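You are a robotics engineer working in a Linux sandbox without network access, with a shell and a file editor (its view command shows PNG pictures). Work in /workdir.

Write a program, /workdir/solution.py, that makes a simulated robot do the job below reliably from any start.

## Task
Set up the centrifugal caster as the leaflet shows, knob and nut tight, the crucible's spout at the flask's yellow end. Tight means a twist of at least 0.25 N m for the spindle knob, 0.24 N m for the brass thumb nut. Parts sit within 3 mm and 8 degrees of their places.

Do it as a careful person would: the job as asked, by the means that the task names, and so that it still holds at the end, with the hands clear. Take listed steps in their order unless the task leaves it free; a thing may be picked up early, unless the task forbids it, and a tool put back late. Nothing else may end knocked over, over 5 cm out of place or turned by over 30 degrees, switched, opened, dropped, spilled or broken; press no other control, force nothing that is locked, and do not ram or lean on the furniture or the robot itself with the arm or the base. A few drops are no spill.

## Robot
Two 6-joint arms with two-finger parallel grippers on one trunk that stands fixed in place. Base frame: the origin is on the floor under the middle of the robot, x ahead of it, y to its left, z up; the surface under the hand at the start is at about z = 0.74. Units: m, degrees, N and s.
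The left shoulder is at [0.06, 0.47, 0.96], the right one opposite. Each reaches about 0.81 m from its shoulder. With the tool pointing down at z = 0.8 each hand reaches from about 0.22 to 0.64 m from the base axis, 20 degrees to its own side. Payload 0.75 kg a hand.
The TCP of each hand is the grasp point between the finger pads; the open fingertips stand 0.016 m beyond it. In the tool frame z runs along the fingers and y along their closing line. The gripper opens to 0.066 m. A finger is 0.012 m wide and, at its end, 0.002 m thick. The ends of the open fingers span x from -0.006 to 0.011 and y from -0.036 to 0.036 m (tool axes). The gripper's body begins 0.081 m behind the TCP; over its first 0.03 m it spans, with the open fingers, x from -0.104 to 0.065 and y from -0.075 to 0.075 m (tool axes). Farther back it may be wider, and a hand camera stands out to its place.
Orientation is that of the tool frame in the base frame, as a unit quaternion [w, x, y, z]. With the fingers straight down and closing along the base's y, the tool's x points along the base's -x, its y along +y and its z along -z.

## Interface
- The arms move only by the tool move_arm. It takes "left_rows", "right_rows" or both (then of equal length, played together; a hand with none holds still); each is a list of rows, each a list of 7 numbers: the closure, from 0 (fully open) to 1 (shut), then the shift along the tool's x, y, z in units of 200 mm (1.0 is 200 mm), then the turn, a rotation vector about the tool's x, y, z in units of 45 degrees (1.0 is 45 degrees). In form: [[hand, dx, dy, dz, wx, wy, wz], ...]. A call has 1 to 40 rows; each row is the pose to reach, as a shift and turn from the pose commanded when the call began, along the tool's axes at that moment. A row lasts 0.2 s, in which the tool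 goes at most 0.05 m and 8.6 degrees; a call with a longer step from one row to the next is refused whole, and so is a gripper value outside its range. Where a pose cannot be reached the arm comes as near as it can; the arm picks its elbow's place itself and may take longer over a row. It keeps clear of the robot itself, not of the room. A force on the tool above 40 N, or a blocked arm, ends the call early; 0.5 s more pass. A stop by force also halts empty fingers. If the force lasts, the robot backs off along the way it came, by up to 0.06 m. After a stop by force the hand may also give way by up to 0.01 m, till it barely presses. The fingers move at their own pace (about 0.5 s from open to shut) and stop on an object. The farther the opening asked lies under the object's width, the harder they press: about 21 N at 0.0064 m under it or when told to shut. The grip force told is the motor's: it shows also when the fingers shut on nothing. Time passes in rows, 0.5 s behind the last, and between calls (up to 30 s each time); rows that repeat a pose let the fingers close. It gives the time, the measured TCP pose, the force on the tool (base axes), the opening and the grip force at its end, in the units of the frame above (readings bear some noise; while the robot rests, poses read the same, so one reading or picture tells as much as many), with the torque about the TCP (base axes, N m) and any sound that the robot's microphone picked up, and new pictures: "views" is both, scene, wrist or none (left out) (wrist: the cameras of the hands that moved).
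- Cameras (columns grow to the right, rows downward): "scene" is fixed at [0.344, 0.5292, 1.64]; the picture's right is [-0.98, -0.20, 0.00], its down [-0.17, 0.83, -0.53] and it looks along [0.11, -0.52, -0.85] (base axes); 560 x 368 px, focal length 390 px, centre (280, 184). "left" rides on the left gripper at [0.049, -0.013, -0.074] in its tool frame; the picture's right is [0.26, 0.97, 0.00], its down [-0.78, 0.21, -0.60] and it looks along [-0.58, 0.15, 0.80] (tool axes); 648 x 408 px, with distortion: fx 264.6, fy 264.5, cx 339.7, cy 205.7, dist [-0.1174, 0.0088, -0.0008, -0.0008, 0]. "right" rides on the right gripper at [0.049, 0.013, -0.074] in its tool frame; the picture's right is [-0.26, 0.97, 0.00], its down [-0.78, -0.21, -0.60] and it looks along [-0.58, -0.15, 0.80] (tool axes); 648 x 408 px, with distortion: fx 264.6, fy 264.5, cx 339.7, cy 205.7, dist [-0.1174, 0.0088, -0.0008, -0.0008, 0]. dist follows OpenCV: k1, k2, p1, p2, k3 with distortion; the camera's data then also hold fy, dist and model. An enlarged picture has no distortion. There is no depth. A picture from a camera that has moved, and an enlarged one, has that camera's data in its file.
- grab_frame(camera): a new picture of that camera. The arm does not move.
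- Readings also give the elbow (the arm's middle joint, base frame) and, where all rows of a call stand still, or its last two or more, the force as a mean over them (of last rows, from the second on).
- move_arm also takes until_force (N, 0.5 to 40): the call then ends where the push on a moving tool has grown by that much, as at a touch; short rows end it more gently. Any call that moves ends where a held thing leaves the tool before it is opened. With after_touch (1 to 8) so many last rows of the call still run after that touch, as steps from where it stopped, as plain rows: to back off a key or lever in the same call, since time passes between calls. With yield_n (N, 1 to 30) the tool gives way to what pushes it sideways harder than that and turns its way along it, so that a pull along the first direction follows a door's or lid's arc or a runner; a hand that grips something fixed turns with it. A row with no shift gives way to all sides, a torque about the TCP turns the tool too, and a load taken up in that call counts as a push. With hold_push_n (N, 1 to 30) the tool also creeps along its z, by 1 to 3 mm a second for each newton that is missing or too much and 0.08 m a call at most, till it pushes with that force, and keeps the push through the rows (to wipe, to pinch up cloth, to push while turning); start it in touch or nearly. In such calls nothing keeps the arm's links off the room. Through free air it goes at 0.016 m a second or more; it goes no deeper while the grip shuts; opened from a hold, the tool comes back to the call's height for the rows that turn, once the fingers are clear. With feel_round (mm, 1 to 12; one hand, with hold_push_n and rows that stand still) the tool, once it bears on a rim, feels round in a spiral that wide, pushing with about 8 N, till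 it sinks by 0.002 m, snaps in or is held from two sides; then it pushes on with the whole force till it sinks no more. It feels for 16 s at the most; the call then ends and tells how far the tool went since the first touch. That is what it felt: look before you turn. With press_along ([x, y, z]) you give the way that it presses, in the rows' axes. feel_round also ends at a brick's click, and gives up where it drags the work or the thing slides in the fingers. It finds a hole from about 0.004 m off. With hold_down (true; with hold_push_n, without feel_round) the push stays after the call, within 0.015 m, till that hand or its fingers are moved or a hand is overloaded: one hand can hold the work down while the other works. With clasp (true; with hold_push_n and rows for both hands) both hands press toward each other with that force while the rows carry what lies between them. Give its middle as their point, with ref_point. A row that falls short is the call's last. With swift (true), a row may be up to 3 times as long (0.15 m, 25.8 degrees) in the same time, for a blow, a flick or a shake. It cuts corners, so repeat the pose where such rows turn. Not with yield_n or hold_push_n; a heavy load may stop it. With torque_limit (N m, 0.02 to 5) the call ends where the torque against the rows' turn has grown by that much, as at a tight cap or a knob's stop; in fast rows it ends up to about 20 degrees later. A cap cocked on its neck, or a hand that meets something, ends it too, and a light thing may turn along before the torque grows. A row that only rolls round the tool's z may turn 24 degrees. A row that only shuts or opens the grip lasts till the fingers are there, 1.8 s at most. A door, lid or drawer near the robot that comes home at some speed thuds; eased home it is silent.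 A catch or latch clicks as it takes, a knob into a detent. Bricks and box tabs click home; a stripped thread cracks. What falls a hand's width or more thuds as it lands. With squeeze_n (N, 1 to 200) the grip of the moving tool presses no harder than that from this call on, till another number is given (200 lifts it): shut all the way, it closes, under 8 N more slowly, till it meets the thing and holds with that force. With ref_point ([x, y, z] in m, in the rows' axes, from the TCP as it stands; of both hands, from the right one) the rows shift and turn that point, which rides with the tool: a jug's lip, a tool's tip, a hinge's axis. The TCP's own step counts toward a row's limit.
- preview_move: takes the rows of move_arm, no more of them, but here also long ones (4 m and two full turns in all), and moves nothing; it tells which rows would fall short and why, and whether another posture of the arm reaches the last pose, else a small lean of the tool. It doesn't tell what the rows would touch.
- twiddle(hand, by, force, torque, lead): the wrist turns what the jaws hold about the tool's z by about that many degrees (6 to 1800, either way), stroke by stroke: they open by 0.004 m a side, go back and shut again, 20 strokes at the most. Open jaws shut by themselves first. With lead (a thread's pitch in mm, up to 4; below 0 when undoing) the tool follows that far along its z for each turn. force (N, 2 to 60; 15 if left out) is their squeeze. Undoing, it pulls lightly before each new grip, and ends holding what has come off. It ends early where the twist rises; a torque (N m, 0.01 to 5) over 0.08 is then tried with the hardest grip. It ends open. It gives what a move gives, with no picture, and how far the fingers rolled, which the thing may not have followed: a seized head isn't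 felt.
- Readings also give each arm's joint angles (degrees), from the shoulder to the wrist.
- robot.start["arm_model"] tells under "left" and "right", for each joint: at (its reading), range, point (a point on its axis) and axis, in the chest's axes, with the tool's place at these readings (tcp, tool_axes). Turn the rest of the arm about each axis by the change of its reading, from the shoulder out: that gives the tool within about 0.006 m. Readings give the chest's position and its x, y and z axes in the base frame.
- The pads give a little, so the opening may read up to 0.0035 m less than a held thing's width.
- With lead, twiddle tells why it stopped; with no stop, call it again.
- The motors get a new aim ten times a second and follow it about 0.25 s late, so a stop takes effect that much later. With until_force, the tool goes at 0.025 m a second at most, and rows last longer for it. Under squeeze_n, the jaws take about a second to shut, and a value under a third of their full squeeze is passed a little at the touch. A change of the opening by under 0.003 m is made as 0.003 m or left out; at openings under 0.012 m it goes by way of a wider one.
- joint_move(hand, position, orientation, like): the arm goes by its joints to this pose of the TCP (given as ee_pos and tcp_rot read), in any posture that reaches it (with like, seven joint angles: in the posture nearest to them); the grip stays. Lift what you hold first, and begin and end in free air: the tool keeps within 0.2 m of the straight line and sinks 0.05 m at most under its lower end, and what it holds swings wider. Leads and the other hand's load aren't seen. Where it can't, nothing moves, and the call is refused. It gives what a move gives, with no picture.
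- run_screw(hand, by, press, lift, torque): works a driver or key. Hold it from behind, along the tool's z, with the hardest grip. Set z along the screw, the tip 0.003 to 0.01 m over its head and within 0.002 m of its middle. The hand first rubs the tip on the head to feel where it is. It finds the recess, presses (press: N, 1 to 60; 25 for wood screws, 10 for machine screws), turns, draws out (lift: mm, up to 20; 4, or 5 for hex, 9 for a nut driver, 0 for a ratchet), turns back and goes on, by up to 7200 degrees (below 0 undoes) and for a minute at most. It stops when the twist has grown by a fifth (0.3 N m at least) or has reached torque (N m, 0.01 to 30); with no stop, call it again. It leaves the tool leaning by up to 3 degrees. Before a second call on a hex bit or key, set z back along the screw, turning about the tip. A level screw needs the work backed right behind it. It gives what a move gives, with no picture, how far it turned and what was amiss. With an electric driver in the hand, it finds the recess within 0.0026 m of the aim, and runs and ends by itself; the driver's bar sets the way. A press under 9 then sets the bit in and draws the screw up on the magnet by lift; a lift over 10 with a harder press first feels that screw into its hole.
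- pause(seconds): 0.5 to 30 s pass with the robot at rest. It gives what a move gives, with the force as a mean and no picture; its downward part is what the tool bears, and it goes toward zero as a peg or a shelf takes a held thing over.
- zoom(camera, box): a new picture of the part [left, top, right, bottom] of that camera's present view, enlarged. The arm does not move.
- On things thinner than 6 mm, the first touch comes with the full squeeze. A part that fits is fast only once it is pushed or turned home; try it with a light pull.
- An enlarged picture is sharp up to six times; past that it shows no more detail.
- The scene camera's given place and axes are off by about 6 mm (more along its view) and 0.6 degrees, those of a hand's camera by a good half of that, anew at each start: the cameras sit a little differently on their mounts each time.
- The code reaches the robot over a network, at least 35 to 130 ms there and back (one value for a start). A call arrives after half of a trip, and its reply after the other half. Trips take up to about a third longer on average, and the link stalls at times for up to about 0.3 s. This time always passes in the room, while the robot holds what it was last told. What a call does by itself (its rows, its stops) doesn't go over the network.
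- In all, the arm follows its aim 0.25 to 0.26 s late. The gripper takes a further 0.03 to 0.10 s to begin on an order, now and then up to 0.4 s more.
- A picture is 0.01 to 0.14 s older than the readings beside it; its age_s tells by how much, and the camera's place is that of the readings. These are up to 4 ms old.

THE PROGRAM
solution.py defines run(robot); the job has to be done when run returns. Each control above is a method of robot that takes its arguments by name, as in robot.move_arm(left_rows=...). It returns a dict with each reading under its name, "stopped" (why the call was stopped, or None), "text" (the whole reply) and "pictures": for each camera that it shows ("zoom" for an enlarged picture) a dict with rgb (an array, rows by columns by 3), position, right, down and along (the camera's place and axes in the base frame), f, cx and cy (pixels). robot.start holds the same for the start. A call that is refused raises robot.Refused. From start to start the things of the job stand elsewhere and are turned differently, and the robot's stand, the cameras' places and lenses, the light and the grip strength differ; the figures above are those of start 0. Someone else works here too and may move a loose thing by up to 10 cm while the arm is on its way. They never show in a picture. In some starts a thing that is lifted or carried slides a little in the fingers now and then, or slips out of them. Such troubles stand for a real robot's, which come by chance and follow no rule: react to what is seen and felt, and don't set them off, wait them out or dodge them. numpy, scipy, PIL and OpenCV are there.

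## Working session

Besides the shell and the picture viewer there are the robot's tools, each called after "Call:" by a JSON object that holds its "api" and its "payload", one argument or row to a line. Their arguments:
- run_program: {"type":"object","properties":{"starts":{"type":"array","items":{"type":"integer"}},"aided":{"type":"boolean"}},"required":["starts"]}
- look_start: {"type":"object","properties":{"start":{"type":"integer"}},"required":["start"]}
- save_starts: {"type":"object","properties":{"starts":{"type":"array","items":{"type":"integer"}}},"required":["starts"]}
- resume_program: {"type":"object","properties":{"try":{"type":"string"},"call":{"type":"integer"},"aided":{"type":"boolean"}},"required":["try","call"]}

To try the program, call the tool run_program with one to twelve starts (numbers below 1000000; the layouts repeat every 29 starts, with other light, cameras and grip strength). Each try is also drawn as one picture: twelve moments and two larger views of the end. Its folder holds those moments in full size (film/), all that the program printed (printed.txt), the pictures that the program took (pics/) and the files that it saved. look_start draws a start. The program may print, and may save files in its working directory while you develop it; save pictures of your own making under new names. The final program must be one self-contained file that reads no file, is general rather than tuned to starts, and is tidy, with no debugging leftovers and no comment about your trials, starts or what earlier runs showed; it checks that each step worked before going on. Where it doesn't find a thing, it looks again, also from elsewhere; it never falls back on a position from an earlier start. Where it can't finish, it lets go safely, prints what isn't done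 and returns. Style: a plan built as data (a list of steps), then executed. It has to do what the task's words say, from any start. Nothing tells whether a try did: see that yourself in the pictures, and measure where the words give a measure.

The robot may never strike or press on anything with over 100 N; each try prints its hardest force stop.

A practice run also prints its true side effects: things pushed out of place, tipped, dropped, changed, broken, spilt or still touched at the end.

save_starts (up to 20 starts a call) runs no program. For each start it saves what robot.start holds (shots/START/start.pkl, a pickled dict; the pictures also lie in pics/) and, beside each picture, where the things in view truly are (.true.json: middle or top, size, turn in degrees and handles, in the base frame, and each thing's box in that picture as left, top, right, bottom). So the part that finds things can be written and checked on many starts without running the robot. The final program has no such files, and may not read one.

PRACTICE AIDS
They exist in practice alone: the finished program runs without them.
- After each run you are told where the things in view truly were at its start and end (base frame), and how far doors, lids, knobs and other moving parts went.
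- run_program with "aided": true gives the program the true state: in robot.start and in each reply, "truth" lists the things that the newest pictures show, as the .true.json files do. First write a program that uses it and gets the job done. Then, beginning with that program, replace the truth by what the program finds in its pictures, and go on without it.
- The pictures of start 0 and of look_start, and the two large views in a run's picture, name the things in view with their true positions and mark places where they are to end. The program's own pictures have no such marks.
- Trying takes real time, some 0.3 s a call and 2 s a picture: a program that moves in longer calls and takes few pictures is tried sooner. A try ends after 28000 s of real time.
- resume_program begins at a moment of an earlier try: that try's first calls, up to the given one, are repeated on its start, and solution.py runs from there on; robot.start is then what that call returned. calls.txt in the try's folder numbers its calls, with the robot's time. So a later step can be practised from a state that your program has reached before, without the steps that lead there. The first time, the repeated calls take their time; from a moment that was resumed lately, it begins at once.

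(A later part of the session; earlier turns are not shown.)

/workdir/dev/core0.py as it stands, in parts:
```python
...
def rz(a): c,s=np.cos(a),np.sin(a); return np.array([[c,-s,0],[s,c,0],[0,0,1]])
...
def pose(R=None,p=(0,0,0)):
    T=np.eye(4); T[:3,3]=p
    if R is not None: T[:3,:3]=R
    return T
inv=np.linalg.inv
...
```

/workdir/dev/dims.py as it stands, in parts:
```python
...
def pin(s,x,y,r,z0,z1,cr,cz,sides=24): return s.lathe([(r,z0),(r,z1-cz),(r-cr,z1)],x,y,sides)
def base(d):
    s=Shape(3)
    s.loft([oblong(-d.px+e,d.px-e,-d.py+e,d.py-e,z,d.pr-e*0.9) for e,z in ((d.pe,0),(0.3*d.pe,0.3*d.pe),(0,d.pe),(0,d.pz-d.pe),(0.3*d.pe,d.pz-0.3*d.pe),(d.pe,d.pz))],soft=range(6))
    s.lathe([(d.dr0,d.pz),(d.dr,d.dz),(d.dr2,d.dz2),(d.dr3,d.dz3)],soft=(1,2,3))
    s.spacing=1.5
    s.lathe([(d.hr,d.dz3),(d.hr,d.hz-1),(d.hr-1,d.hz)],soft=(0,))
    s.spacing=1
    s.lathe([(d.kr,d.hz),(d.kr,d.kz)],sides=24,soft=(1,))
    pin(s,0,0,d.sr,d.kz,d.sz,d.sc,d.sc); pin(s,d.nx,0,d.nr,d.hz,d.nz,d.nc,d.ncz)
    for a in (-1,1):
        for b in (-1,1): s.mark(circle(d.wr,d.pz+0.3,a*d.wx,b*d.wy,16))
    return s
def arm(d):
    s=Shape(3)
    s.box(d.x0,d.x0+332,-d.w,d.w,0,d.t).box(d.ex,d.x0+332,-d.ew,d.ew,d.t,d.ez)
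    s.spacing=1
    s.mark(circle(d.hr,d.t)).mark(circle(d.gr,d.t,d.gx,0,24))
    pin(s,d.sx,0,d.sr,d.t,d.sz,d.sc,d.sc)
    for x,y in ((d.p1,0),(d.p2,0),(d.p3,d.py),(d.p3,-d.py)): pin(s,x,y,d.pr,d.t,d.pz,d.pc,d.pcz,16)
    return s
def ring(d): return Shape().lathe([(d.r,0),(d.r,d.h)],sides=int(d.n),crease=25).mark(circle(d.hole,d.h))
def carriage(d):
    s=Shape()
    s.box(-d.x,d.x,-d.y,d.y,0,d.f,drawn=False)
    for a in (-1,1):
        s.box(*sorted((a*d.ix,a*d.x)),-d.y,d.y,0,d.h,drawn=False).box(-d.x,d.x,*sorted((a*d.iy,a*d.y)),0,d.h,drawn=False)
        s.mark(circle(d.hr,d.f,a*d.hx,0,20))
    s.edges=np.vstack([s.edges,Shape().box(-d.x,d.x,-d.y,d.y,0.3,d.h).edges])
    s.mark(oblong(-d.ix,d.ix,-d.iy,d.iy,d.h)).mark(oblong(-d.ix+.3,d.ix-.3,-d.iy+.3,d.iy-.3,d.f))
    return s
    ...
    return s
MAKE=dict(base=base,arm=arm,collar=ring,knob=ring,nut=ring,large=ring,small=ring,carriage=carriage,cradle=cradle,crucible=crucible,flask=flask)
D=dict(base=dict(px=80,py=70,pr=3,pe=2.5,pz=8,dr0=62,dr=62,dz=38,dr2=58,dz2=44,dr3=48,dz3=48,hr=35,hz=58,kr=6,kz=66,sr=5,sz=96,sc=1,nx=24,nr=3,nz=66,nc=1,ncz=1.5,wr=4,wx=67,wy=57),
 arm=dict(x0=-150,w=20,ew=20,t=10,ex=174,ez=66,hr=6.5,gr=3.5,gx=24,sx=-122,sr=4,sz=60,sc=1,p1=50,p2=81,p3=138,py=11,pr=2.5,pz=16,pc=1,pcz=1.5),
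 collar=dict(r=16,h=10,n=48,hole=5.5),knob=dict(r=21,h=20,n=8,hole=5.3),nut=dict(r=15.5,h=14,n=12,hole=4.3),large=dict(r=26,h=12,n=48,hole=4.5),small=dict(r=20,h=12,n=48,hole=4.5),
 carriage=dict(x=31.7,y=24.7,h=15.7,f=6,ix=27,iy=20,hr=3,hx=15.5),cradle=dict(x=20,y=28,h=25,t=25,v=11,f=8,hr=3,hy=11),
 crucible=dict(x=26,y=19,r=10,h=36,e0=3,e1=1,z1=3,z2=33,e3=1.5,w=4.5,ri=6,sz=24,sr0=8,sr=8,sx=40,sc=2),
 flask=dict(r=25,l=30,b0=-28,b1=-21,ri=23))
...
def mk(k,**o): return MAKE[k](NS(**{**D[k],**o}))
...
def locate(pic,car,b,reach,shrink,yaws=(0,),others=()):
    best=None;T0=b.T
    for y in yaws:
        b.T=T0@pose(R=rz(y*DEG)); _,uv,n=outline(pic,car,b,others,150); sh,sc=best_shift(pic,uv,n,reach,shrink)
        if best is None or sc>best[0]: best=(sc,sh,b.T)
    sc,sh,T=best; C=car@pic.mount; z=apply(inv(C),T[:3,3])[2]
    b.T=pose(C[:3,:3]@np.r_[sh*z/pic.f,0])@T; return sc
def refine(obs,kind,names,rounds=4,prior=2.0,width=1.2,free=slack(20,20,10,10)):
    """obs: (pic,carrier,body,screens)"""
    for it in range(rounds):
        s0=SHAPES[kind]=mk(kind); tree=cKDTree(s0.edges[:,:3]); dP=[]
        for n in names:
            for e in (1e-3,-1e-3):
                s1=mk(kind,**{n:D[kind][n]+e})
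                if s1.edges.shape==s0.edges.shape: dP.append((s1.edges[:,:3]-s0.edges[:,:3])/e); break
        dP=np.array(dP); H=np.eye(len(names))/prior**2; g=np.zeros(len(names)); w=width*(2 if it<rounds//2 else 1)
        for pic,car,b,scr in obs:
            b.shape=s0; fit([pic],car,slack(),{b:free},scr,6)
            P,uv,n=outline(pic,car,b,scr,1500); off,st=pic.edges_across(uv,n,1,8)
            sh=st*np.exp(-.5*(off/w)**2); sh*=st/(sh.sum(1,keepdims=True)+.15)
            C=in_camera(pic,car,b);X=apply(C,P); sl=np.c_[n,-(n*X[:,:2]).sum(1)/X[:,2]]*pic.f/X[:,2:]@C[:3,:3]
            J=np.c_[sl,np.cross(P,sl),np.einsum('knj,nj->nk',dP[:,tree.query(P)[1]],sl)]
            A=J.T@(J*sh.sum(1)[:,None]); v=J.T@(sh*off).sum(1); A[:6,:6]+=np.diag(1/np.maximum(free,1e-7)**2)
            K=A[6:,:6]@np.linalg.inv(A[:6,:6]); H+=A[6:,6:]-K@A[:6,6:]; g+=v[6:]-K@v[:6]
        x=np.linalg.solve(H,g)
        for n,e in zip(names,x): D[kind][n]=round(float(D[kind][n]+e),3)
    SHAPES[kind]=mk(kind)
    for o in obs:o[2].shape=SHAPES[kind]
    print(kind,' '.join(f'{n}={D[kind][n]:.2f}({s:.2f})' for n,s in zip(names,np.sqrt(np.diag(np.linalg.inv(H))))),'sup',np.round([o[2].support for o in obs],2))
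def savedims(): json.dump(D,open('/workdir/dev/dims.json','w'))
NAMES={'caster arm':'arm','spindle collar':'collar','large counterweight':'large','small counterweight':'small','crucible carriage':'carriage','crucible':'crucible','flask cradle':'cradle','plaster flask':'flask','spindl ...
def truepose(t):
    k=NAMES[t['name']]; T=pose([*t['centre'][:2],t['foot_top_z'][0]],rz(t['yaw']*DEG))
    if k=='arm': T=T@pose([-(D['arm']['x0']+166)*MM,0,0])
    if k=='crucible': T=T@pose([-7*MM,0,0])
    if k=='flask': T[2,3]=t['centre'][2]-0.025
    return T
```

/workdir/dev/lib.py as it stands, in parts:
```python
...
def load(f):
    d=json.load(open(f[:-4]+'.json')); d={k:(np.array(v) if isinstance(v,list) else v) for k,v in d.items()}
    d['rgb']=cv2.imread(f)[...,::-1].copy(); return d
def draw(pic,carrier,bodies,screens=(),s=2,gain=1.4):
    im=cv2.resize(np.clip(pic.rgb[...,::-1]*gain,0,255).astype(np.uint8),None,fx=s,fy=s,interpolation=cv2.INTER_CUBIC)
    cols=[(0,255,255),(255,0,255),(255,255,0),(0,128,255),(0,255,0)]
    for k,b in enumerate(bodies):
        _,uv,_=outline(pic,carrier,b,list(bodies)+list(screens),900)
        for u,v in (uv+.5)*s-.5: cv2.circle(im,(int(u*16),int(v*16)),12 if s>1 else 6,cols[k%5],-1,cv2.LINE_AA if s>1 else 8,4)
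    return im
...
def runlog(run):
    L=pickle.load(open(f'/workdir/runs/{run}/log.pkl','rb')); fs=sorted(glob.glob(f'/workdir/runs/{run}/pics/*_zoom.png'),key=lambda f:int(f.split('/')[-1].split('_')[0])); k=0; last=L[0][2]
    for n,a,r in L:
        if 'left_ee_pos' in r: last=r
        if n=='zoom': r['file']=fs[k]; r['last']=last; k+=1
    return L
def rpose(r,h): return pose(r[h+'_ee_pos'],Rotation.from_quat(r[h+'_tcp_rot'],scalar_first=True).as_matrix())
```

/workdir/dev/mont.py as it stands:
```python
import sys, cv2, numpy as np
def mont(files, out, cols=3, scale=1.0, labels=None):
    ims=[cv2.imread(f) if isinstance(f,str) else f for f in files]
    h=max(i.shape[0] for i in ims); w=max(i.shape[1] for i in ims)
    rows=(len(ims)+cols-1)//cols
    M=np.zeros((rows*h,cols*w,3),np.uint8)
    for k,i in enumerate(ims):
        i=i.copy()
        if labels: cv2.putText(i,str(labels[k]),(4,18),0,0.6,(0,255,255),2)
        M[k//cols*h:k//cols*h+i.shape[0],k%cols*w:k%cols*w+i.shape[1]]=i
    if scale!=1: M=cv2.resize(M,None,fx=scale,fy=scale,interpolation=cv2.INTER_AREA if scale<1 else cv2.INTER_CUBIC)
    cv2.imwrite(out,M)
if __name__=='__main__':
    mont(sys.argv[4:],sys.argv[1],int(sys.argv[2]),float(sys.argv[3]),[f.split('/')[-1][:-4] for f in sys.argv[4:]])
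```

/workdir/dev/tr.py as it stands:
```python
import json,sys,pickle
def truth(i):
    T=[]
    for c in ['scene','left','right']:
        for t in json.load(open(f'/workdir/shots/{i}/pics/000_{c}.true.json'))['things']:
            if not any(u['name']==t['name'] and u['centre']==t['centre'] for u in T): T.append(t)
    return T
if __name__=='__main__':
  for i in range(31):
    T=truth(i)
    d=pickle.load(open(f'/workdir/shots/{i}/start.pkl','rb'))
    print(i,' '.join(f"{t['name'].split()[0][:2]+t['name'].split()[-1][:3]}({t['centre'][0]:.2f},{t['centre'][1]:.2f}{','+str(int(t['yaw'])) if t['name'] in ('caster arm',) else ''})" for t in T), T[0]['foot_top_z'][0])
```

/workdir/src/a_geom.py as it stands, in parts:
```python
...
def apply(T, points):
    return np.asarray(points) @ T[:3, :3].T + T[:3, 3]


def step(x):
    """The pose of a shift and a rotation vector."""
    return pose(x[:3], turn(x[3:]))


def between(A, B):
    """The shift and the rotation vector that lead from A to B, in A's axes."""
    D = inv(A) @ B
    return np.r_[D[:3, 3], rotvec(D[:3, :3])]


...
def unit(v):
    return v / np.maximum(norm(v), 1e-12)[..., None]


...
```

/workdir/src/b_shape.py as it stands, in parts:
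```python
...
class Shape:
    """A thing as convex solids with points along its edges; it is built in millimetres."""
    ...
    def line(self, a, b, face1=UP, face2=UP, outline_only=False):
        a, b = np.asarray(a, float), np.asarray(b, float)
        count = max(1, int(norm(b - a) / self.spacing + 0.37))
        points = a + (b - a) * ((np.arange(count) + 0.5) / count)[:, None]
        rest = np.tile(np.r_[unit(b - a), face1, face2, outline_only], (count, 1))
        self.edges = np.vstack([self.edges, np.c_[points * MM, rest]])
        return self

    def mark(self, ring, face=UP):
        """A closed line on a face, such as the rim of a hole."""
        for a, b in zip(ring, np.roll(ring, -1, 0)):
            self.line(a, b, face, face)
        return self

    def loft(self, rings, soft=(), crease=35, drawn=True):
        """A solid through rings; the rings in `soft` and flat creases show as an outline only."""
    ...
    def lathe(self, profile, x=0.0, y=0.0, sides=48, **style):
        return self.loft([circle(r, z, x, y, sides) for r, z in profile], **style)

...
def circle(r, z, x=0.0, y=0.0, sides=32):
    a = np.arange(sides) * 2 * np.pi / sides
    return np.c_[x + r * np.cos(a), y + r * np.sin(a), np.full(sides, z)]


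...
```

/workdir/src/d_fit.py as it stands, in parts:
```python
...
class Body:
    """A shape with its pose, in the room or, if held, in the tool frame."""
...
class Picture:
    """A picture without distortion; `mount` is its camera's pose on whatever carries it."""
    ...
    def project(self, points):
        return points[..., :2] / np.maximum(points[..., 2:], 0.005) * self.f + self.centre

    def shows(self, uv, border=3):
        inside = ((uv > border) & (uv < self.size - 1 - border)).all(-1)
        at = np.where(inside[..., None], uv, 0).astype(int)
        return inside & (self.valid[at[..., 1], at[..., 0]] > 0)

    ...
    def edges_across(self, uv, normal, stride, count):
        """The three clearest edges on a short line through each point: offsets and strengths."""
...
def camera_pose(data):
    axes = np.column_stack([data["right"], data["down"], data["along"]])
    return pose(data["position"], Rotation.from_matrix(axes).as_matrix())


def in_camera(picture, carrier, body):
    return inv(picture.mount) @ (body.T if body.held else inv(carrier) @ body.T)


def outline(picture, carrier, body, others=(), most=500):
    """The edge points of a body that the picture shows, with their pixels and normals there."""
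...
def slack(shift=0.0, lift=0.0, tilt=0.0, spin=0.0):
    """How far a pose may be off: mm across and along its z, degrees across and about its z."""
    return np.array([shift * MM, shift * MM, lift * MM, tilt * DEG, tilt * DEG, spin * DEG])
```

```bash
cd /workdir/dev; python3 - <<'E'
from lib import *
L=runlog('009_start0')
F=[r for n,a,r in L if r.get('tag')=='finger']
def bp(r,h,uv,y):
    d=r['pictures']['zoom'];C=inv(rpose(r['last'],h))@camera_pose(d);uv=np.array(uv,float)
    ray=np.c_[(uv+.5-[d['cx'],d['cy']])/d['f'],np.ones(len(uv))]@C[:3,:3].T
    return ((C[:3,3]+ray*((y-C[1,3])/ray[:,1])[:,None])*1000).round(1)[:,[0,2]].tolist()
print(bp(F[4],'left',[(186,91),(184,133),(40,410),(0,168),(152,152),(0,280)],-.0329))
print(bp(F[4],'left',[(465,161),(448,194),(493,410),(648,312),(482,227),(648,381),(535,410)],.0329))
o=np.array([0,411])
print(bp(F[9],'right',np.array([(185,593),(203,627),(174,821),(0,755),(168,664)])-o,-.0327))
print(bp(F[9],'right',np.array([(480,520),(482,563),(630,821),(648,590),(521,588)])-o,.0327))
def tri(a):
    A=[];b=[]
    for r,h,uv,s in a:
        d=r['pictures']['zoom'];C=inv(rpose(r['last'],h))@camera_pose(d)
        ray=unit(C[:3,:3]@np.r_[(np.array(uv)+.5-[d['cx'],d['cy']])/d['f'],1]);o=C[:3,3]-[0,s*r['last'][h+'_finger_gap']/2,0]
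        m=np.array([1,s,1]);ray=ray*m;o=o*m
        Q=np.eye(3)-np.outer(ray,ray);A.append(Q);b.append(Q@o)
    return np.linalg.lstsq(np.vstack(A),np.concatenate(b))[0]*1000
print(tri([(F[1],'left',(692-648,159),-1),(F[3],'left',(1476-1296,185),-1),(F[3],'left',(1828-1296,264),1)]))
print(tri([(F[1],'left',(848-648,206),-1),(F[1],'left',(1165-648,275),1),(F[3],'left',(1702-1296,252),1)]))
print(tri([(F[1],'left',(826-648,196),-1),(F[3],'left',(1637-1296,231),-1),(F[3],'left',(1745-1296,256),1)]))
E
python3 - <<'E'
import sys; sys.path.insert(0,'/workdir/dev')
from lib import *
L=runlog('009_start0')
F=[r for n,a,r in L if r.get('tag') in('spindle knob','plaster flask','flask cradle')]+[r for n,a,r in L if r.get('tag') in('base',)][1:3]+[r for n,a,r in L if r.get('tag') in('base',)][8:9]
mont([np.clip((cv2.imread(r['file'])[::-1,::-1]/255.)**0.7*300,0,255).astype(np.uint8) for r in F],'/workdir/dev/a.png',3,0.85)
E
```

```text
[[8.6, 17.6], [-2.2, 19.0], [-8.1, -46.6], [25.1, -45.0], [5.6, -5.5], [15.4, -47.8]]
[[8.9, 16.6], [-0.6, 16.5], [-11.3, -35.1], [21.1, -41.3], [4.5, -3.9], [16.1, -47.0], [-2.0, -40.3]]
[[3.6, 18.0], [-7.1, 18.0], [-19.1, -29.3], [18.1, -41.9], [-0.9, -4.0]]
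[[15.2, -5.0], [6.9, -5.0], [3.5, -51.6], [27.2, -47.4], [12.9, -23.4]]
[ 20.7983  21.1773 -35.7011]
[ 19.4651   5.6176 -36.6114]
[ 26.2625   5.5714 -44.9886]
```

View /workdir/dev/a.png

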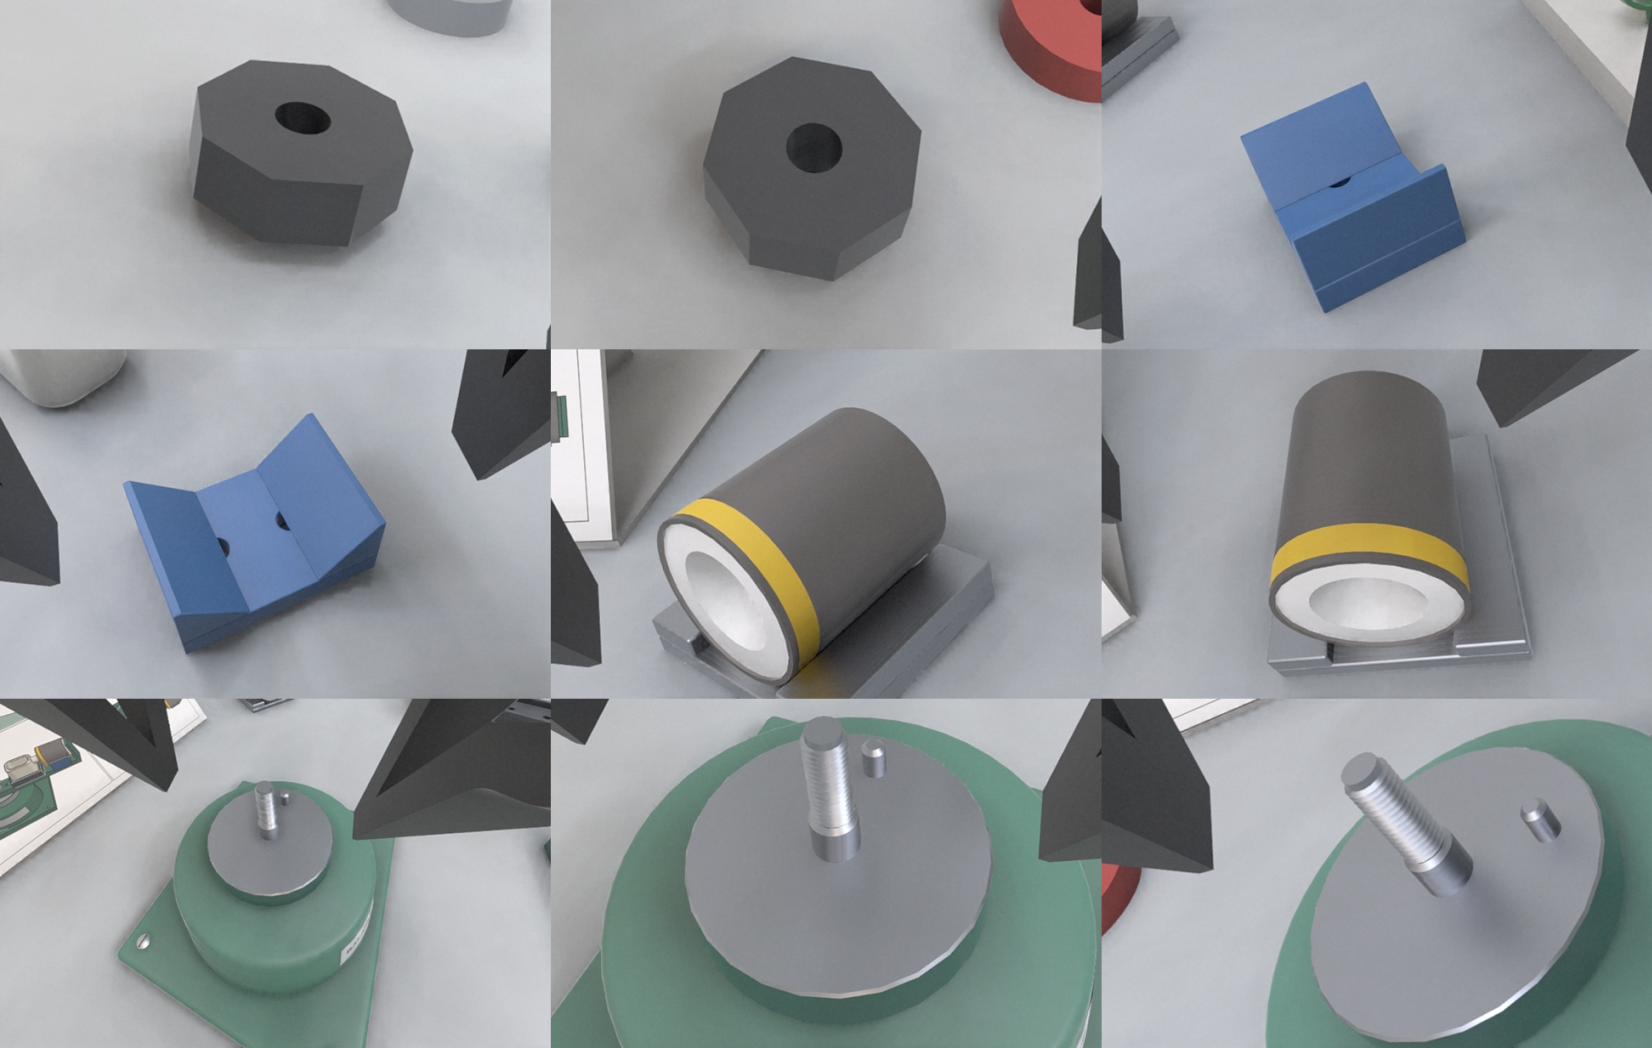

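```bash
cd /workdir/dev; python3 - <<'E'
s=open('dims.py').read()
s=s.replace("def carriage(d):","""def knob(d): return Shape().lathe([(d.r,d.z0),(d.r,d.h)],sides=8).mark(circle(d.hole,d.h)).lathe([(12,0),(12,d.z0)],drawn=False)
def jaws(d,gap=65.8):
    s=Shape()
    for a in (-1,1):
        g=gap/2
        f=Shape().loft([[(x0,a*g,z),(x1,a*g,z),(x1+e,a*(g+t),z),(x0,a*(g+t),z)] for x0,x1,t,z,e in ((d.a0,d.a1,d.at,16,0),(d.b0,d.b1,d.bt,-34,d.be))])
        f.line((d.cx,a*g,d.cz),(d.c0,a*g,-34),(0,-a,0),(0,-a,0)).line((d.cx,a*g,d.cz),(d.c1,a*g,-34),(0,-a,0),(0,-a,0))
        f.loft([[(x0,a*g,z),(x1,a*g,z),(x2,a*(g+5),z),(x2,a*(g+t),z),(x0,a*(g+t),z)] for x0,x1,x2,t,z in ((-11,19,19.1,21,-34),(-14,22,28,40,-46),(-18,25,33,40,-62))],drawn=False)
        s.edges=np.vstack([s.edges,f.edges]); s.solids+=f.solids
    return s
def carriage(d):""")
s=s.replace("knob=ring,","knob=knob,jaws=jaws,").replace("knob=dict(r=21,","jaws=dict(a0=-2.3,a1=7.5,at=1.2,b0=-11,b1=19,bt=20,be=0,cx=3.5,cz=-4,c0=-2,c1=11.5),knob=dict(z0=6,r=21,")
s=s.replace("s.lathe([(d.hr,d.dz3),(d.hr,d.hz-1),(d.hr-1,d.hz)],soft=(0,))","s.lathe([(d.hr,d.dz3),(d.hr,d.hz-d.hc),(d.hr-d.hc,d.hz)],sides=32,soft=(0,))").replace("hz=58,","hz=58,hc=1,")
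s=s.replace("s.lathe([(d.kr,d.hz),(d.kr,d.kz)],sides=24,soft=(1,))","s.lathe([(d.kr,d.hz),(d.kr,d.kz),(d.sr,d.kz+1.5)],sides=24,soft=(1,2))")
s=s.replace("pin(s,0,0,d.sr,d.kz,d.sz,d.sc,d.sc)","pin(s,0,0,d.sr,d.kz,d.sz,d.sc,d.scz)").replace("pin(s,d.sx,0,d.sr,d.t,d.sz,d.sc,d.sc)","pin(s,d.sx,0,d.sr,d.t,d.sz,d.sc,d.scz)").replace("sc=1,","sc=1,scz=1.2,")
s=s.replace("if k=='flask': T[2,3]=t['centre'][2]-0.025","if k=='flask': T[2,3]=t['centre'][2]-0.025; T=T@pose(R=rz(90*DEG))")
open('dims.py','w').write(s)
E
cat > t2.py <<'E'
from dims import *
from tr import truth
TT={}
for t in truth(0):
    if t['name'] in NAMES: TT[NAMES[t['name']]]=truepose(t)
TT['base']=pose([0.5536,0.063,0.74],rz(-90*DEG))
O={}
for run in ('009_start0','009_start29'):
    L=runlog(run); J={}
    for n,a,r in L:
        if r.get('tag')=='finger' and r['last'][a['camera']+'_finger_gap']>0.06:
            h=a['camera'];d=load(r['file']);car=rpose(r['last'],h);pic=Picture(d,inv(car)@camera_pose(d));b=Body('jaws',np.eye(4))
            locate(pic,np.eye(4),b,50,3); fit([pic],np.eye(4),slack(),{b:slack(5,5,.4,.4)},reach=40); fit([pic],np.eye(4),slack(),{b:slack(5,5,.4,.4)},reach=10);b.held=True;J[h]=b
            print(run,h,between(np.eye(4),b.T)/slack(1,1,1,1),b.support); O.setdefault('jaws',[]).append((pic,car,b,[]))
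    for n,a,r in L:
        t=r.get('tag')
        if t in(None,'finger'): continue
        h=a['camera'];d=load(r['file']);car=camera_pose(d) if h=='scene' else rpose(r['last'],h);pic=Picture(d,inv(car)@camera_pose(d));scr=[J[h]] if h in J else []
        for k in (['base','arm'] if t=='both' else [NAMES.get(t,t)]):
            b=Body(k,TT[k]); z=apply(inv(car@pic.mount),b.T[:3,3])[2]
            locate(pic,car,b,(0.012 if k=='arm' and h!='scene' else 0.025)*pic.f/abs(z),4,(-4,0,4),scr)
            fit([pic],car,slack(),{b:slack(10,10,3,3)},scr,reach=20);fit([pic],car,slack(),{b:slack(10,10,3,3)},scr,reach=10)
            O.setdefault(k,[]).append((pic,car,b,scr))
if __name__=='__main__':
  for k,fixed in dict(jaws='a1 be',base='hr pe pr',arm='ez',collar='r n',knob='h n',nut='h n',large='r n',carriage='x',cradle='y',crucible='y',flask='r').items():
    if len(sys.argv)>1 and k not in sys.argv: continue
    refine(O[k],k,[n for n in D[k] if n not in fixed.split()],8,prior=0.7)
  savedims()
E
python3 t2.py; python3 t2.py base arm carriage
```

```text
009_start0 left [ 1.173  -0.659   1.4834 -1.574   0.9421 -0.9108] 0.6858006042296072
009_start0 right [ 0.0052  4.4766 -5.1351  1.0761 -0.209   0.3716] 0.6984126984126984
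009_start29 left [-0.1769 -1.1995 -2.999  -2.0773  0.1806 -0.818 ] 0.6820987654320988
009_start29 right [-7.7299 -1.619   1.7023  1.8137 -0.4925  1.0615] 0.6286549707602339
jaws a0=-2.59(0.08) at=1.41(0.12) b0=-6.78(0.26) b1=24.20(0.28) bt=15.69(0.12) cx=5.16(0.12) cz=-5.53(0.18) c0=2.17(0.26) c1=15.55(0.27) sup [0.83 0.86 0.83 0.84]
base px=77.79(0.04) py=68.14(0.04) pz=8.32(0.14) dr0=60.35(0.03) dr=59.23(0.04) dz=40.60(0.19) dr2=57.97(0.07) dz2=43.24(0.15) dr3=48.00(0.70) dz3=48.37(0.14) hz=59.81(0.14) hc=-0.01(0.01) kr=5.50(0.02) kz=66.91(0.18) sr=4.05(0.01) sz=96.52(0.14) sc=0.10(0.02) scz=0.35(0.05) nx=23.49(0.02) nr=2.44(0.01) nz=66.94(0.50) nc=1.04(0.70) ncz=-0.25(0.50) wr=3.02(0.03) wx=65.50(0.05) wy=56.01(0.04) sup [0.85 0.85 0.79 0.69 0.75 0.78 0.79 0.82 0.82 0.77 0.88 0.73 0.89 0.86 0.8  0.79 0.77 0.7  0.77 0.4  0.76 0.77 0.79 0.72 0.81 0.77 0.81 0.81]
arm x0=-150.88(0.12) w=20.23(0.02) ew=20.56(0.04) t=11.50(0.05) ex=179.63(0.14) hr=6.22(0.03) gr=3.56(0.03) gx=24.21(0.06) sx=-121.45(0.11) sr=3.14(0.03) sz=64.60(0.17) sc=-0.51(0.05) scz=1.91(0.67) p1=51.75(0.07) p2=83.93(0.08) p3=142.50(0.10) py=11.02(0.03) pr=2.33(0.02) pz=16.87(0.06) pc=0.21(0.03) pcz=-0.09(0.05) sup [0.86 0.91 0.9  0.77 0.63 0.93 0.91 0.75 0.57 0.77 0.94 0.61 0.68 0.76 0.96 0.89 0.78 0.55 0.93 0.88 0.78 0.69 0.75 0.75 0.62 0.76]
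collar h=10.11(0.06) hole=5.49(0.02) sup [0.95 0.92 0.96 0.88]
knob z0=5.90(0.34) r=20.95(0.51) hole=5.27(0.13) sup [0.89 0.94 0.95 0.95]
nut r=16.10(0.09) hole=4.44(0.03) sup [0.69 0.67 0.63 0.57]
large h=11.97(0.04) hole=4.59(0.02) sup [0.98 0.96 0.98 0.99]
carriage y=25.09(0.03) h=15.56(0.05) f=8.18(0.06) ix=27.45(0.03) iy=20.02(0.03) hr=3.44(0.03) hx=15.95(0.04) sup [0.85 0.68 0.81 0.64]
cradle x=19.90(0.03) h=24.21(0.08) t=26.00(0.04) v=9.65(0.03) f=7.81(0.07) hr=4.02(0.17) hy=11.42(0.21) sup [0.77 0.98 0.85 0.93]
crucible x=25.92(0.06) r=10.75(0.12) h=35.19(0.33) e0=2.18(0.19) e1=-0.15(0.06) z1=4.36(0.22) z2=32.95(0.24) e3=2.10(0.26) w=4.50(0.70) ri=6.00(0.70) sz=25.00(0.20) sr0=8.01(0.09) sr=8.01(0.06) sx=40.06(0.12) sc=2.10(0.14) sup [0.93 0.99 0.84 0.96]
flask l=29.76(0.03) b0=-27.72(0.04) b1=-20.55(0.04) ri=23.58(0.03) sup [0.87 0.8  0.86 0.88]
009_start0 left [-0.013  -0.5462  2.2205 -1.529   5.225  -0.7929] 0.8333333333333334
009_start0 right [-1.1793  4.408  -4.3503  1.0563  4.1176  0.3135] 0.8557993730407524
009_start29 left [-1.3417 -1.0822 -2.2491 -1.9609  4.3987 -0.6969] 0.8323170731707317
009_start29 right [-8.975  -1.8443  2.9117  1.7593  3.3084  0.8281] 0.8323699421965318
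base px=77.83(0.04) py=68.19(0.04) pz=7.62(0.14) dr0=60.30(0.03) dr=59.07(0.04) dz=40.16(0.21) dr2=57.92(0.07) dz2=42.77(0.15) dr3=48.00(0.70) dz3=47.89(0.14) hz=59.30(0.13) hc=-0.01(0.01) kr=5.52(0.02) kz=65.86(0.17) sr=3.85(0.01) sz=96.02(0.14) sc=-0.08(0.02) scz=0.06(0.04) nx=23.42(0.02) nr=2.53(0.01) nz=66.37(0.50) nc=1.00(0.70) ncz=-0.48(0.50) wr=2.69(0.02) wx=65.32(0.05) wy=56.13(0.04) sup [0.85 0.85 0.76 0.77 0.78 0.8  0.81 0.8  0.83 0.79 0.86 0.82 0.9  0.85 0.81 0.78 0.73 0.78 0.77 0.75 0.77 0.76 0.79 0.73 0.83 0.8  0.83 0.81]
arm x0=-151.82(0.11) w=20.25(0.02) ew=20.78(0.04) t=11.85(0.05) ex=180.11(0.12) hr=6.26(0.03) gr=3.58(0.03) gx=24.33(0.06) sx=-122.10(0.11) sr=3.00(0.03) sz=64.66(0.16) sc=-0.62(0.05) scz=2.08(0.70) p1=52.06(0.07) p2=84.48(0.08) p3=143.35(0.09) py=11.08(0.03) pr=2.35(0.02) pz=17.36(0.06) pc=0.19(0.03) pcz=-0.09(0.05) sup [0.85 0.92 0.89 0.77 0.63 0.94 0.91 0.75 0.59 0.77 0.95 0.59 0.69 0.79 0.94 0.9  0.79 0.58 0.93 0.9  0.84 0.72 0.78 0.76 0.63 0.79]
carriage y=24.66(0.03) h=15.69(0.05) f=8.41(0.05) ix=27.60(0.03) iy=20.61(0.03) hr=3.60(0.03) hx=15.91(0.04) sup [0.93 0.78 0.91 0.49]
```

```bash
cd /workdir/dev; cat > t3.py <<'E'
from dims import *
D['base'].update(hc=0.8,kr=6,sr=5,sc=1,scz=1.2,nx=24,nr=3,nc=1,ncz=1.5,wr=4,px=80,py=70,dr0=62,dr=61,dr2=59,hr=36,wx=67,wy=57.5,hz=60,kz=69,sz=99,nz=69,dz3=49)
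D['arm'].update(x0=-150,w=20,ew=20,t=12,ex=177,hr=6.3,gr=3.5,gx=24,sx=-120,sr=4,sz=64,sc=1,scz=1.2,p1=51.5,p2=83.5,p3=141.5,py=11,pr=3,pz=18,pc=1,pcz=1.5)
savedims()
E
python3 t3.py; cat > t4.py <<'E'
from t2 import *
refine(O['base'],'base','px py pz dr0 dr dz dr2 dz2 dz3 hr hz kz sz nz wx wy'.split(),6,prior=.7)
refine(O['arm'],'arm','x0 t ex hr gr gx sx sz p1 p2 p3 py pz'.split(),6,prior=.7)
def crop(o,p,rad,s=330):
    pic,car,b,scr=o; C=in_camera(pic,car,b);X=apply(C,np.array(p)*MM);uv=pic.project(X);r=rad*MM*pic.f/X[2]
    if not pic.shows(uv,r*.7) or X[2]<0 or r<28: return None
    k=s/2/r; im=cv2.warpAffine(np.clip((pic.rgb[...,::-1]/255)**.7*300,0,255).astype(np.uint8),np.array([[k,0,s/2-k*uv[0]],[0,k,s/2-k*uv[1]]]),(s,s),flags=cv2.INTER_CUBIC)
    for u,v in (outline(pic,car,b,scr,3000)[1]-uv)*k+s/2: cv2.circle(im,(int(u*16),int(v*16)),14,(0,0,255),-1,cv2.LINE_AA,4)
    return r,im[::-1,::-1]
ims=[]
for k,p,rad in (('base',(8,0,78),26),('arm',(-120,0,55),16),('arm',(68,0,14),24),('arm',(12,0,12),22)):
    c=[x for x in (crop(o,p,rad) for o in O[k]) if x];c.sort(key=lambda x:-x[0]);ims+=[x[1] for x in c[:5]]
mont(ims,'a.png',5)
E
python3 t4.py | tail -2
```

```text
base px=80.39(0.06) py=70.42(0.06) pz=10.20(0.14) dr0=62.75(0.05) dr=61.24(0.05) dz=43.50(0.17) dr2=59.92(0.09) dz2=46.00(0.15) dz3=51.08(0.13) hr=36.61(0.02) hz=63.30(0.13) kz=71.62(0.19) sz=100.77(0.14) nz=72.30(0.13) wx=68.09(0.06) wy=57.90(0.05) sup [0.88 0.85 0.77 0.81 0.8  0.8  0.82 0.78 0.82 0.83 0.81 0.8  0.83 0.81 0.81 0.81 0.76 0.78 0.79 0.36 0.77 0.74 0.78 0.82 0.77 0.77 0.76 0.75]
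arm x0=-150.23(0.11) t=12.04(0.04) ex=177.18(0.12) hr=6.20(0.03) gr=3.55(0.03) gx=24.03(0.06) sx=-120.14(0.10) sz=64.57(0.14) p1=52.17(0.06) p2=84.25(0.07) p3=142.39(0.09) py=11.06(0.03) pz=17.32(0.06) sup [0.85 0.96 0.86 0.85 0.54 0.95 0.87 0.84 0.55 0.83 0.93 0.79 0.63 0.71 0.95 0.89 0.81 0.62 0.94 0.89 0.84 0.71 0.76 0.75 0.77 0.76]
```

View /workdir/dev/a.png

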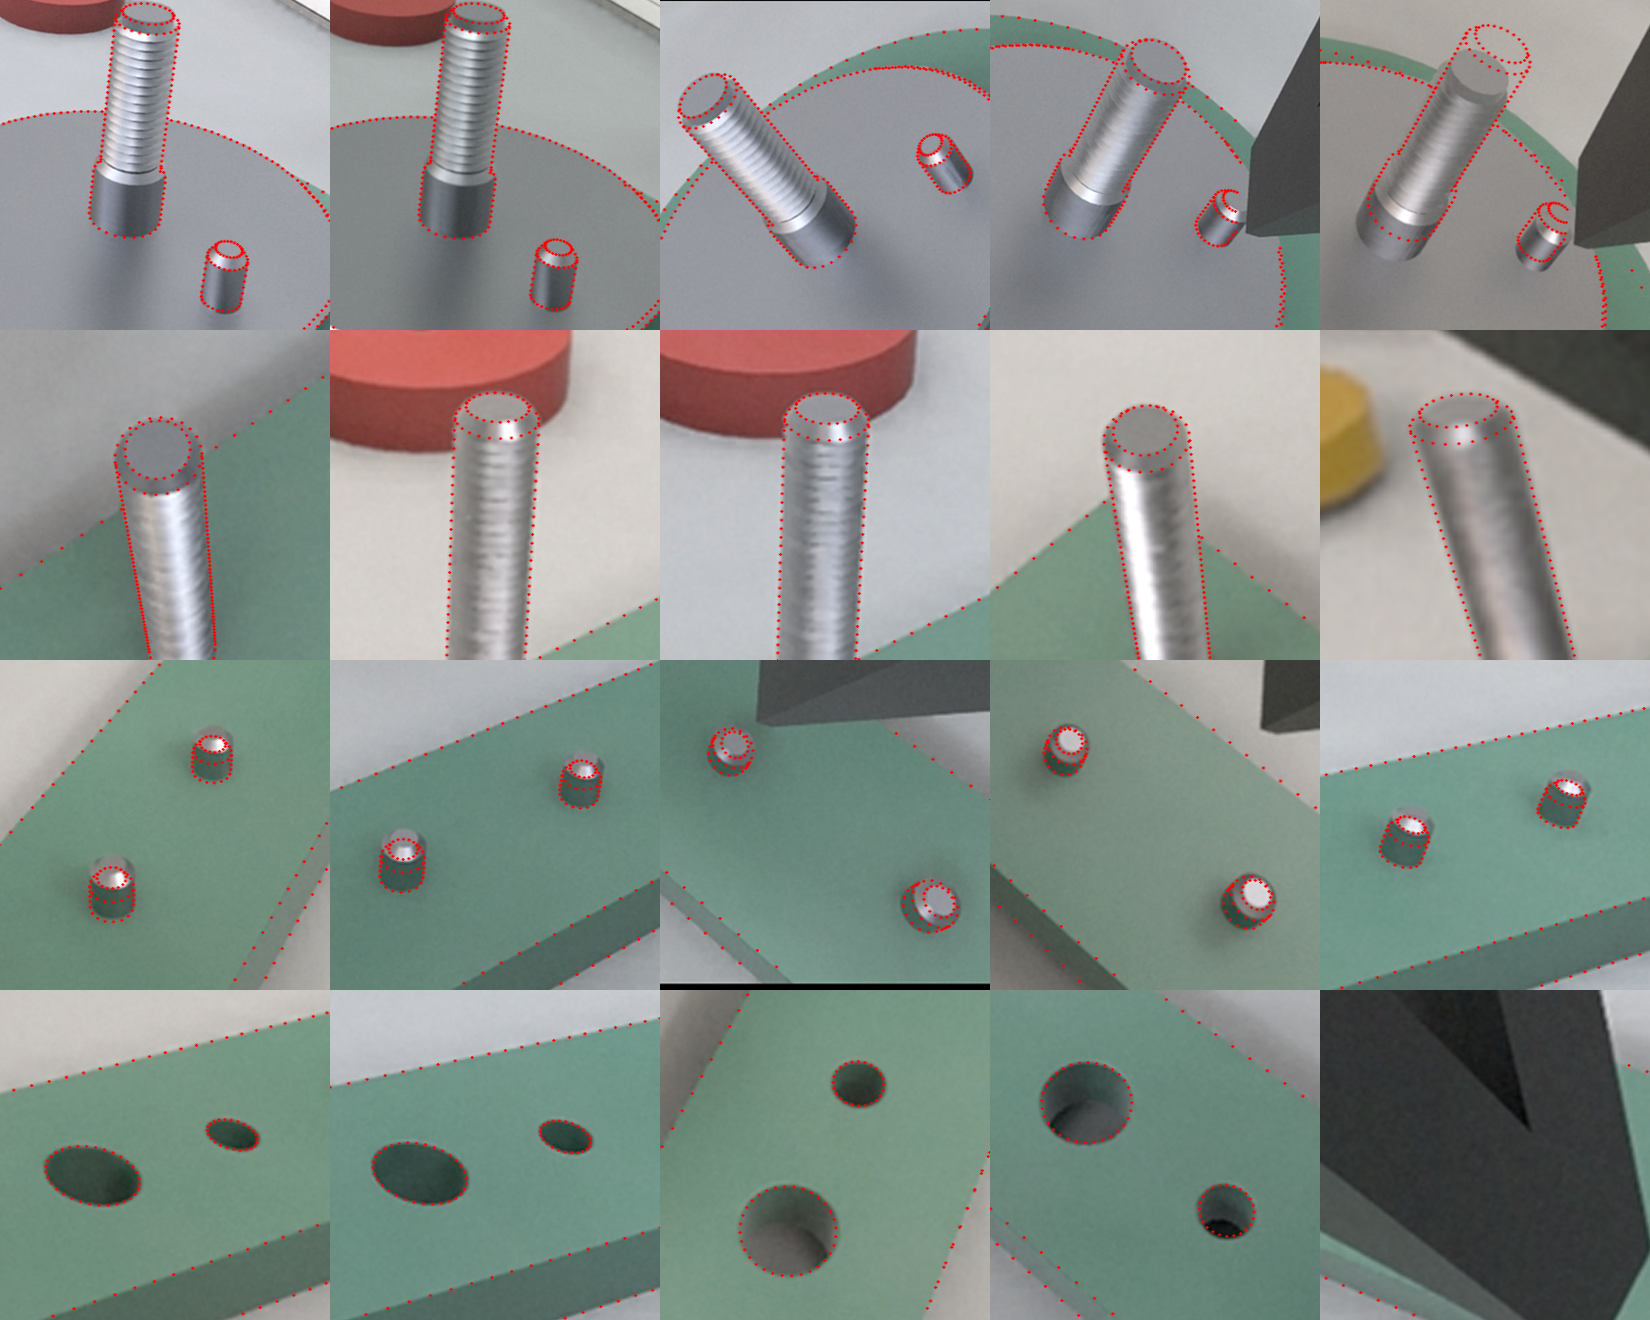

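```bash
cd /workdir/dev; python3 - <<'E'
s=open('dims.py').read()
s=s.replace("b.shape=s0; fit([pic],car,slack(),{b:free},scr,6)","b.shape=s0\n            if not anchor: fit([pic],car,slack(),{b:free},scr,6)")
s=s.replace("free=slack(20,20,10,10)):","free=slack(20,20,10,10),anchor=False):")
s=s.replace("            K=A[6:,:6]","            if anchor: v[:6]+=between(b.T,np.eye(4))/free**2; keep.append((b,A,v))\n            K=A[6:,:6]")
s=s.replace("dP=np.array(dP);","dP=np.array(dP); keep=[];")
s=s.replace("        x=np.linalg.solve(H,g)\n","        x=np.linalg.solve(H,g)\n        for b,A,v in keep: b.T=b.T@step(np.linalg.solve(A[:6,:6],v[:6]-A[:6,6:]@x))\n")
s=s.replace("[[(x0,a*g,z),(x1,a*g,z),(x1+e,a*(g+t),z),(x0,a*(g+t),z)] for x0,x1,t,z,e in ((d.a0,d.a1,d.at,16,0),(d.b0,d.b1,d.bt,-34,d.be))]","[[(x0,a*(g+i),z),(x1,a*(g+i),z+dz),(x1+e,a*(g+t),z+dz),(x0,a*(g+t),z)] for x0,x1,t,z,e,i,dz in ((d.a0,d.a1,d.at,d.az,0,d.ai,d.adz),(d.b0,d.b1,d.bt,-34,d.be,d.bi,0))]")
s=s.replace("jaws=dict(","jaws=dict(az=16,adz=0,ai=0,bi=0,").replace("(d.c0,a*g,-34)","(d.c0,a*(g+d.bi),-34)").replace("(d.c1,a*g,-34)","(d.c1,a*(g+d.bi),-34)").replace("(d.cx,a*g,d.cz)","(d.cx,a*(g+.6*d.ai+.4*d.bi),d.cz)")
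open('dims.py','w').write(s)
E
cat > t5.py <<'E'
from dims import *
D['base'].update(hc=0.8,kr=5.8,px=80,py=70,pz=10,dr0=62.3,dr=61,dr2=59.6,dz=43,dz2=45.6,hr=36.3,wx=67.8,wy=57.8,hz=62,kz=70.5,sz=100,nz=71,dz3=50)
D['arm'].update(ex=177,hr=6.2,sz=64.5,p1=52,p2=84,p3=142,pz=19)
D['jaws'].update(a0=-2.3,a1=7.5,at=1.2,b0=-9,b1=20,bt=18,be=0,cx=3.5,cz=-5,c0=-1,c1=12.5,az=16,adz=0,ai=0,bi=0);SHAPES['jaws']=mk('jaws')
for rep in range(2):
  O=[]
  for i in range(40):
    s=pickle.load(open(f'/workdir/shots/{i}/start.pkl','rb'))
    for h in('left','right'):
        d=s['pictures'][h];car=rpose(s,h);pic=Picture(d,inv(car)@camera_pose(d));best=None
        for dz in (-5,0,5):
            b=Body('jaws',pose(pic.mount[:3,2]*dz*MM)); sc=locate(pic,np.eye(4),b,40,2)
            fit([pic],np.eye(4),slack(),{b:slack(5,5,0,0)},reach=12)
            if best is None or b.support>best.support: best=b
        best.held=True
        if best.support>.6: O.append((pic,car,best,[]))
        pic.ridges={};pic.blurs={}
  print(len(O))
  refine(O,'jaws',[n for n in D['jaws'] if n not in('be',)],10,prior=1,width=.8,free=slack(3.5,3.5,.35,.35)/8,anchor=True)
  X=np.array([between(np.eye(4),o[2].T)/slack(1,1,1,1) for o in O]);print(X.mean(0),X.std(0))
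savedims()
E
python3 t5.py | cut -c1-330 | grep -v '^ '
```

```text
14
jaws az=3.79(0.27) adz=-0.16(0.26) ai=-4.51(0.11) bi=-1.08(0.09) a0=4.29(0.20) a1=12.88(0.17) at=-3.28(0.16) b0=-8.61(0.20) b1=20.43(0.13) bt=13.20(0.16) cx=7.61(0.17) cz=-11.73(0.20) c0=-0.04(0.19) c1=12.20(0.15) sup [0.6  0.64 0.61 0.66 0.64 0.6  0.6  0.63 0.62 0.62 0.6  0.6  0.63 0.62]
[ 0.0098  0.7543  0.2292 -0.001  -0.0005  0.013 ] [2.341  3.1288 3.673  0.0366 0.0146 0.0543]
79
jaws az=5.39(0.23) adz=1.01(0.11) ai=-3.25(0.09) bi=0.52(0.10) a0=3.40(0.14) a1=12.93(0.12) at=-3.40(0.09) b0=-10.46(0.21) b1=20.46(0.08) bt=16.16(0.20) cx=6.95(0.13) cz=-9.64(0.19) c0=-1.53(0.19) c1=11.95(0.09) sup [0.76 0.71 0.73 0.77 0.75 0.78 0.73 0.66 0.74 0.71 0.74 0.79 0.74 0.79 0.69 0.78 0.74 0.77 0.69 0.69 0.7  0.71 0.7
[-0.0029  0.2248  0.0192 -0.0021 -0.0001  0.0024] [2.453  2.3322 2.9128 0.0387 0.0184 0.063 ]
```

```bash
cd /workdir/dev; cat > t6.py <<'E'
from dims import *
D['jaws'].update(a0=-2.3,a1=7.5,at=1.2,b0=-11,b1=20,bt=17,be=0,cx=3.5,cz=-5,c0=-1.5,c1=12,az=16,adz=0,ai=0,bi=0)
names=[n for n in D['jaws'] if n!='be']
def J(gap,**o): return jaws(NS(**{**D['jaws'],**o}),gap)
G=[]
for run in ('009_start0','009_start29'):
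    L=runlog(run)
    for h in('left','right'):
        ps=[]
        for n,a,r in L:
            if r.get('tag')=='finger' and a['camera']==h:
                d=load(r['file']);car=rpose(r['last'],h);ps.append((Picture(d,inv(car)@camera_pose(d)),r['last'][h+'_finger_gap']*1000))
        for p,g in ps: p.mount=ps[-1][0].mount
        b=Body('jaws',np.eye(4));b.shape=J(ps[-1][1]);locate(ps[-1][0],np.eye(4),b,50,3);fit([ps[-1][0]],np.eye(4),slack(),{b:slack(5,5,0,0)},reach=40);b.held=True
        G.append((ps,b))
free=slack(3.5,3.5,.35,.35)/10
for w in (12,10,8,8,6,6,4,4,3,3,2,2,1.5,1,1,1):
    H=np.eye(len(names))/1;g=np.zeros(len(names));keep=[];sup=[]
    for ps,b in G:
        A=0;v=0
        for pic,gap in ps:
            s0=b.shape=J(gap);dP=np.array([(J(gap,**{n:D['jaws'][n]+1e-5}).edges[:,:3]-s0.edges[:,:3])/1e-5 for n in names])
            P,uv,n=outline(pic,None,b); off,st=pic.edges_across(uv,n,max(1,round(w/3)),8)
            sh=st*np.exp(-.5*(off/w)**2); sh*=st/(sh.sum(1,keepdims=True)+.15)/w;sup.append(((abs(off)<1.5)&(st>0)).any(1).mean())
            C=in_camera(pic,None,b);X=apply(C,P); sl=np.c_[n,-(n*X[:,:2]).sum(1)/X[:,2]]*pic.f/X[:,2:]@C[:3,:3]
            Jm=np.c_[sl,np.cross(P,sl),np.einsum('knj,nj->nk',dP[:,cKDTree(s0.edges[:,:3]).query(P)[1]],sl)]
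            A=A+Jm.T@(Jm*sh.sum(1)[:,None]); v=v+Jm.T@(sh*off).sum(1)
        A[:6,:6]+=np.diag(1/free**2);v[:6]+=between(b.T,np.eye(4))/free**2;keep.append((b,A,v))
        K=A[6:,:6]@np.linalg.inv(A[:6,:6]); H+=A[6:,6:]-K@A[:6,6:]; g+=v[6:]-K@v[:6]
    x=np.linalg.solve(H,g)
    for b,A,v in keep: b.T=b.T@step(np.linalg.solve(A[:6,:6],v[:6]-A[:6,6:]@x))
    for n,e in zip(names,x): D['jaws'][n]=round(float(D['jaws'][n]+e),3)
print(D['jaws'],np.round(sup,2))
ims=[]
for ps,b in G:
    print(between(np.eye(4),b.T)/slack(1,1,1,1))
for (ps,b),k in zip(G[:1]*3+G[3:]*3,(4,1,3,4,0,2)):
    b.shape=J(ps[k][1]);ims.append(draw(ps[k][0],None,[b],s=1,gain=2))
mont(ims,'a.png',3);savedims()
E
python3 t6.py
```

```text
{'az': 14.41, 'adz': -0.191, 'ai': -0.107, 'bi': 4.893, 'a0': -3.785, 'a1': 6.309, 'at': 1.027, 'b0': -21.522, 'b1': 15.373, 'bt': 23.841, 'be': 0, 'cx': 1.692, 'cz': -10.155, 'c0': -28.385, 'c1': 5.786} [0.84 0.86 0.87 0.26 0.85 0.89 0.85 0.84 0.06 0.85 0.76 0.86 0.86 0.06 0.86 0.85 0.87 0.9  0.06 0.83]
[ 2.7116  0.1546  2.8208 -0.0186  0.1048 -0.0328]
[ 1.7322  3.8326 -4.0575 -0.0671 -0.0776 -0.1294]
[ 1.425  -0.4639 -1.7776 -0.2597  0.0163  0.1248]
[-6.0708 -2.5541  3.0145 -0.0038 -0.0452 -0.1181]
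```

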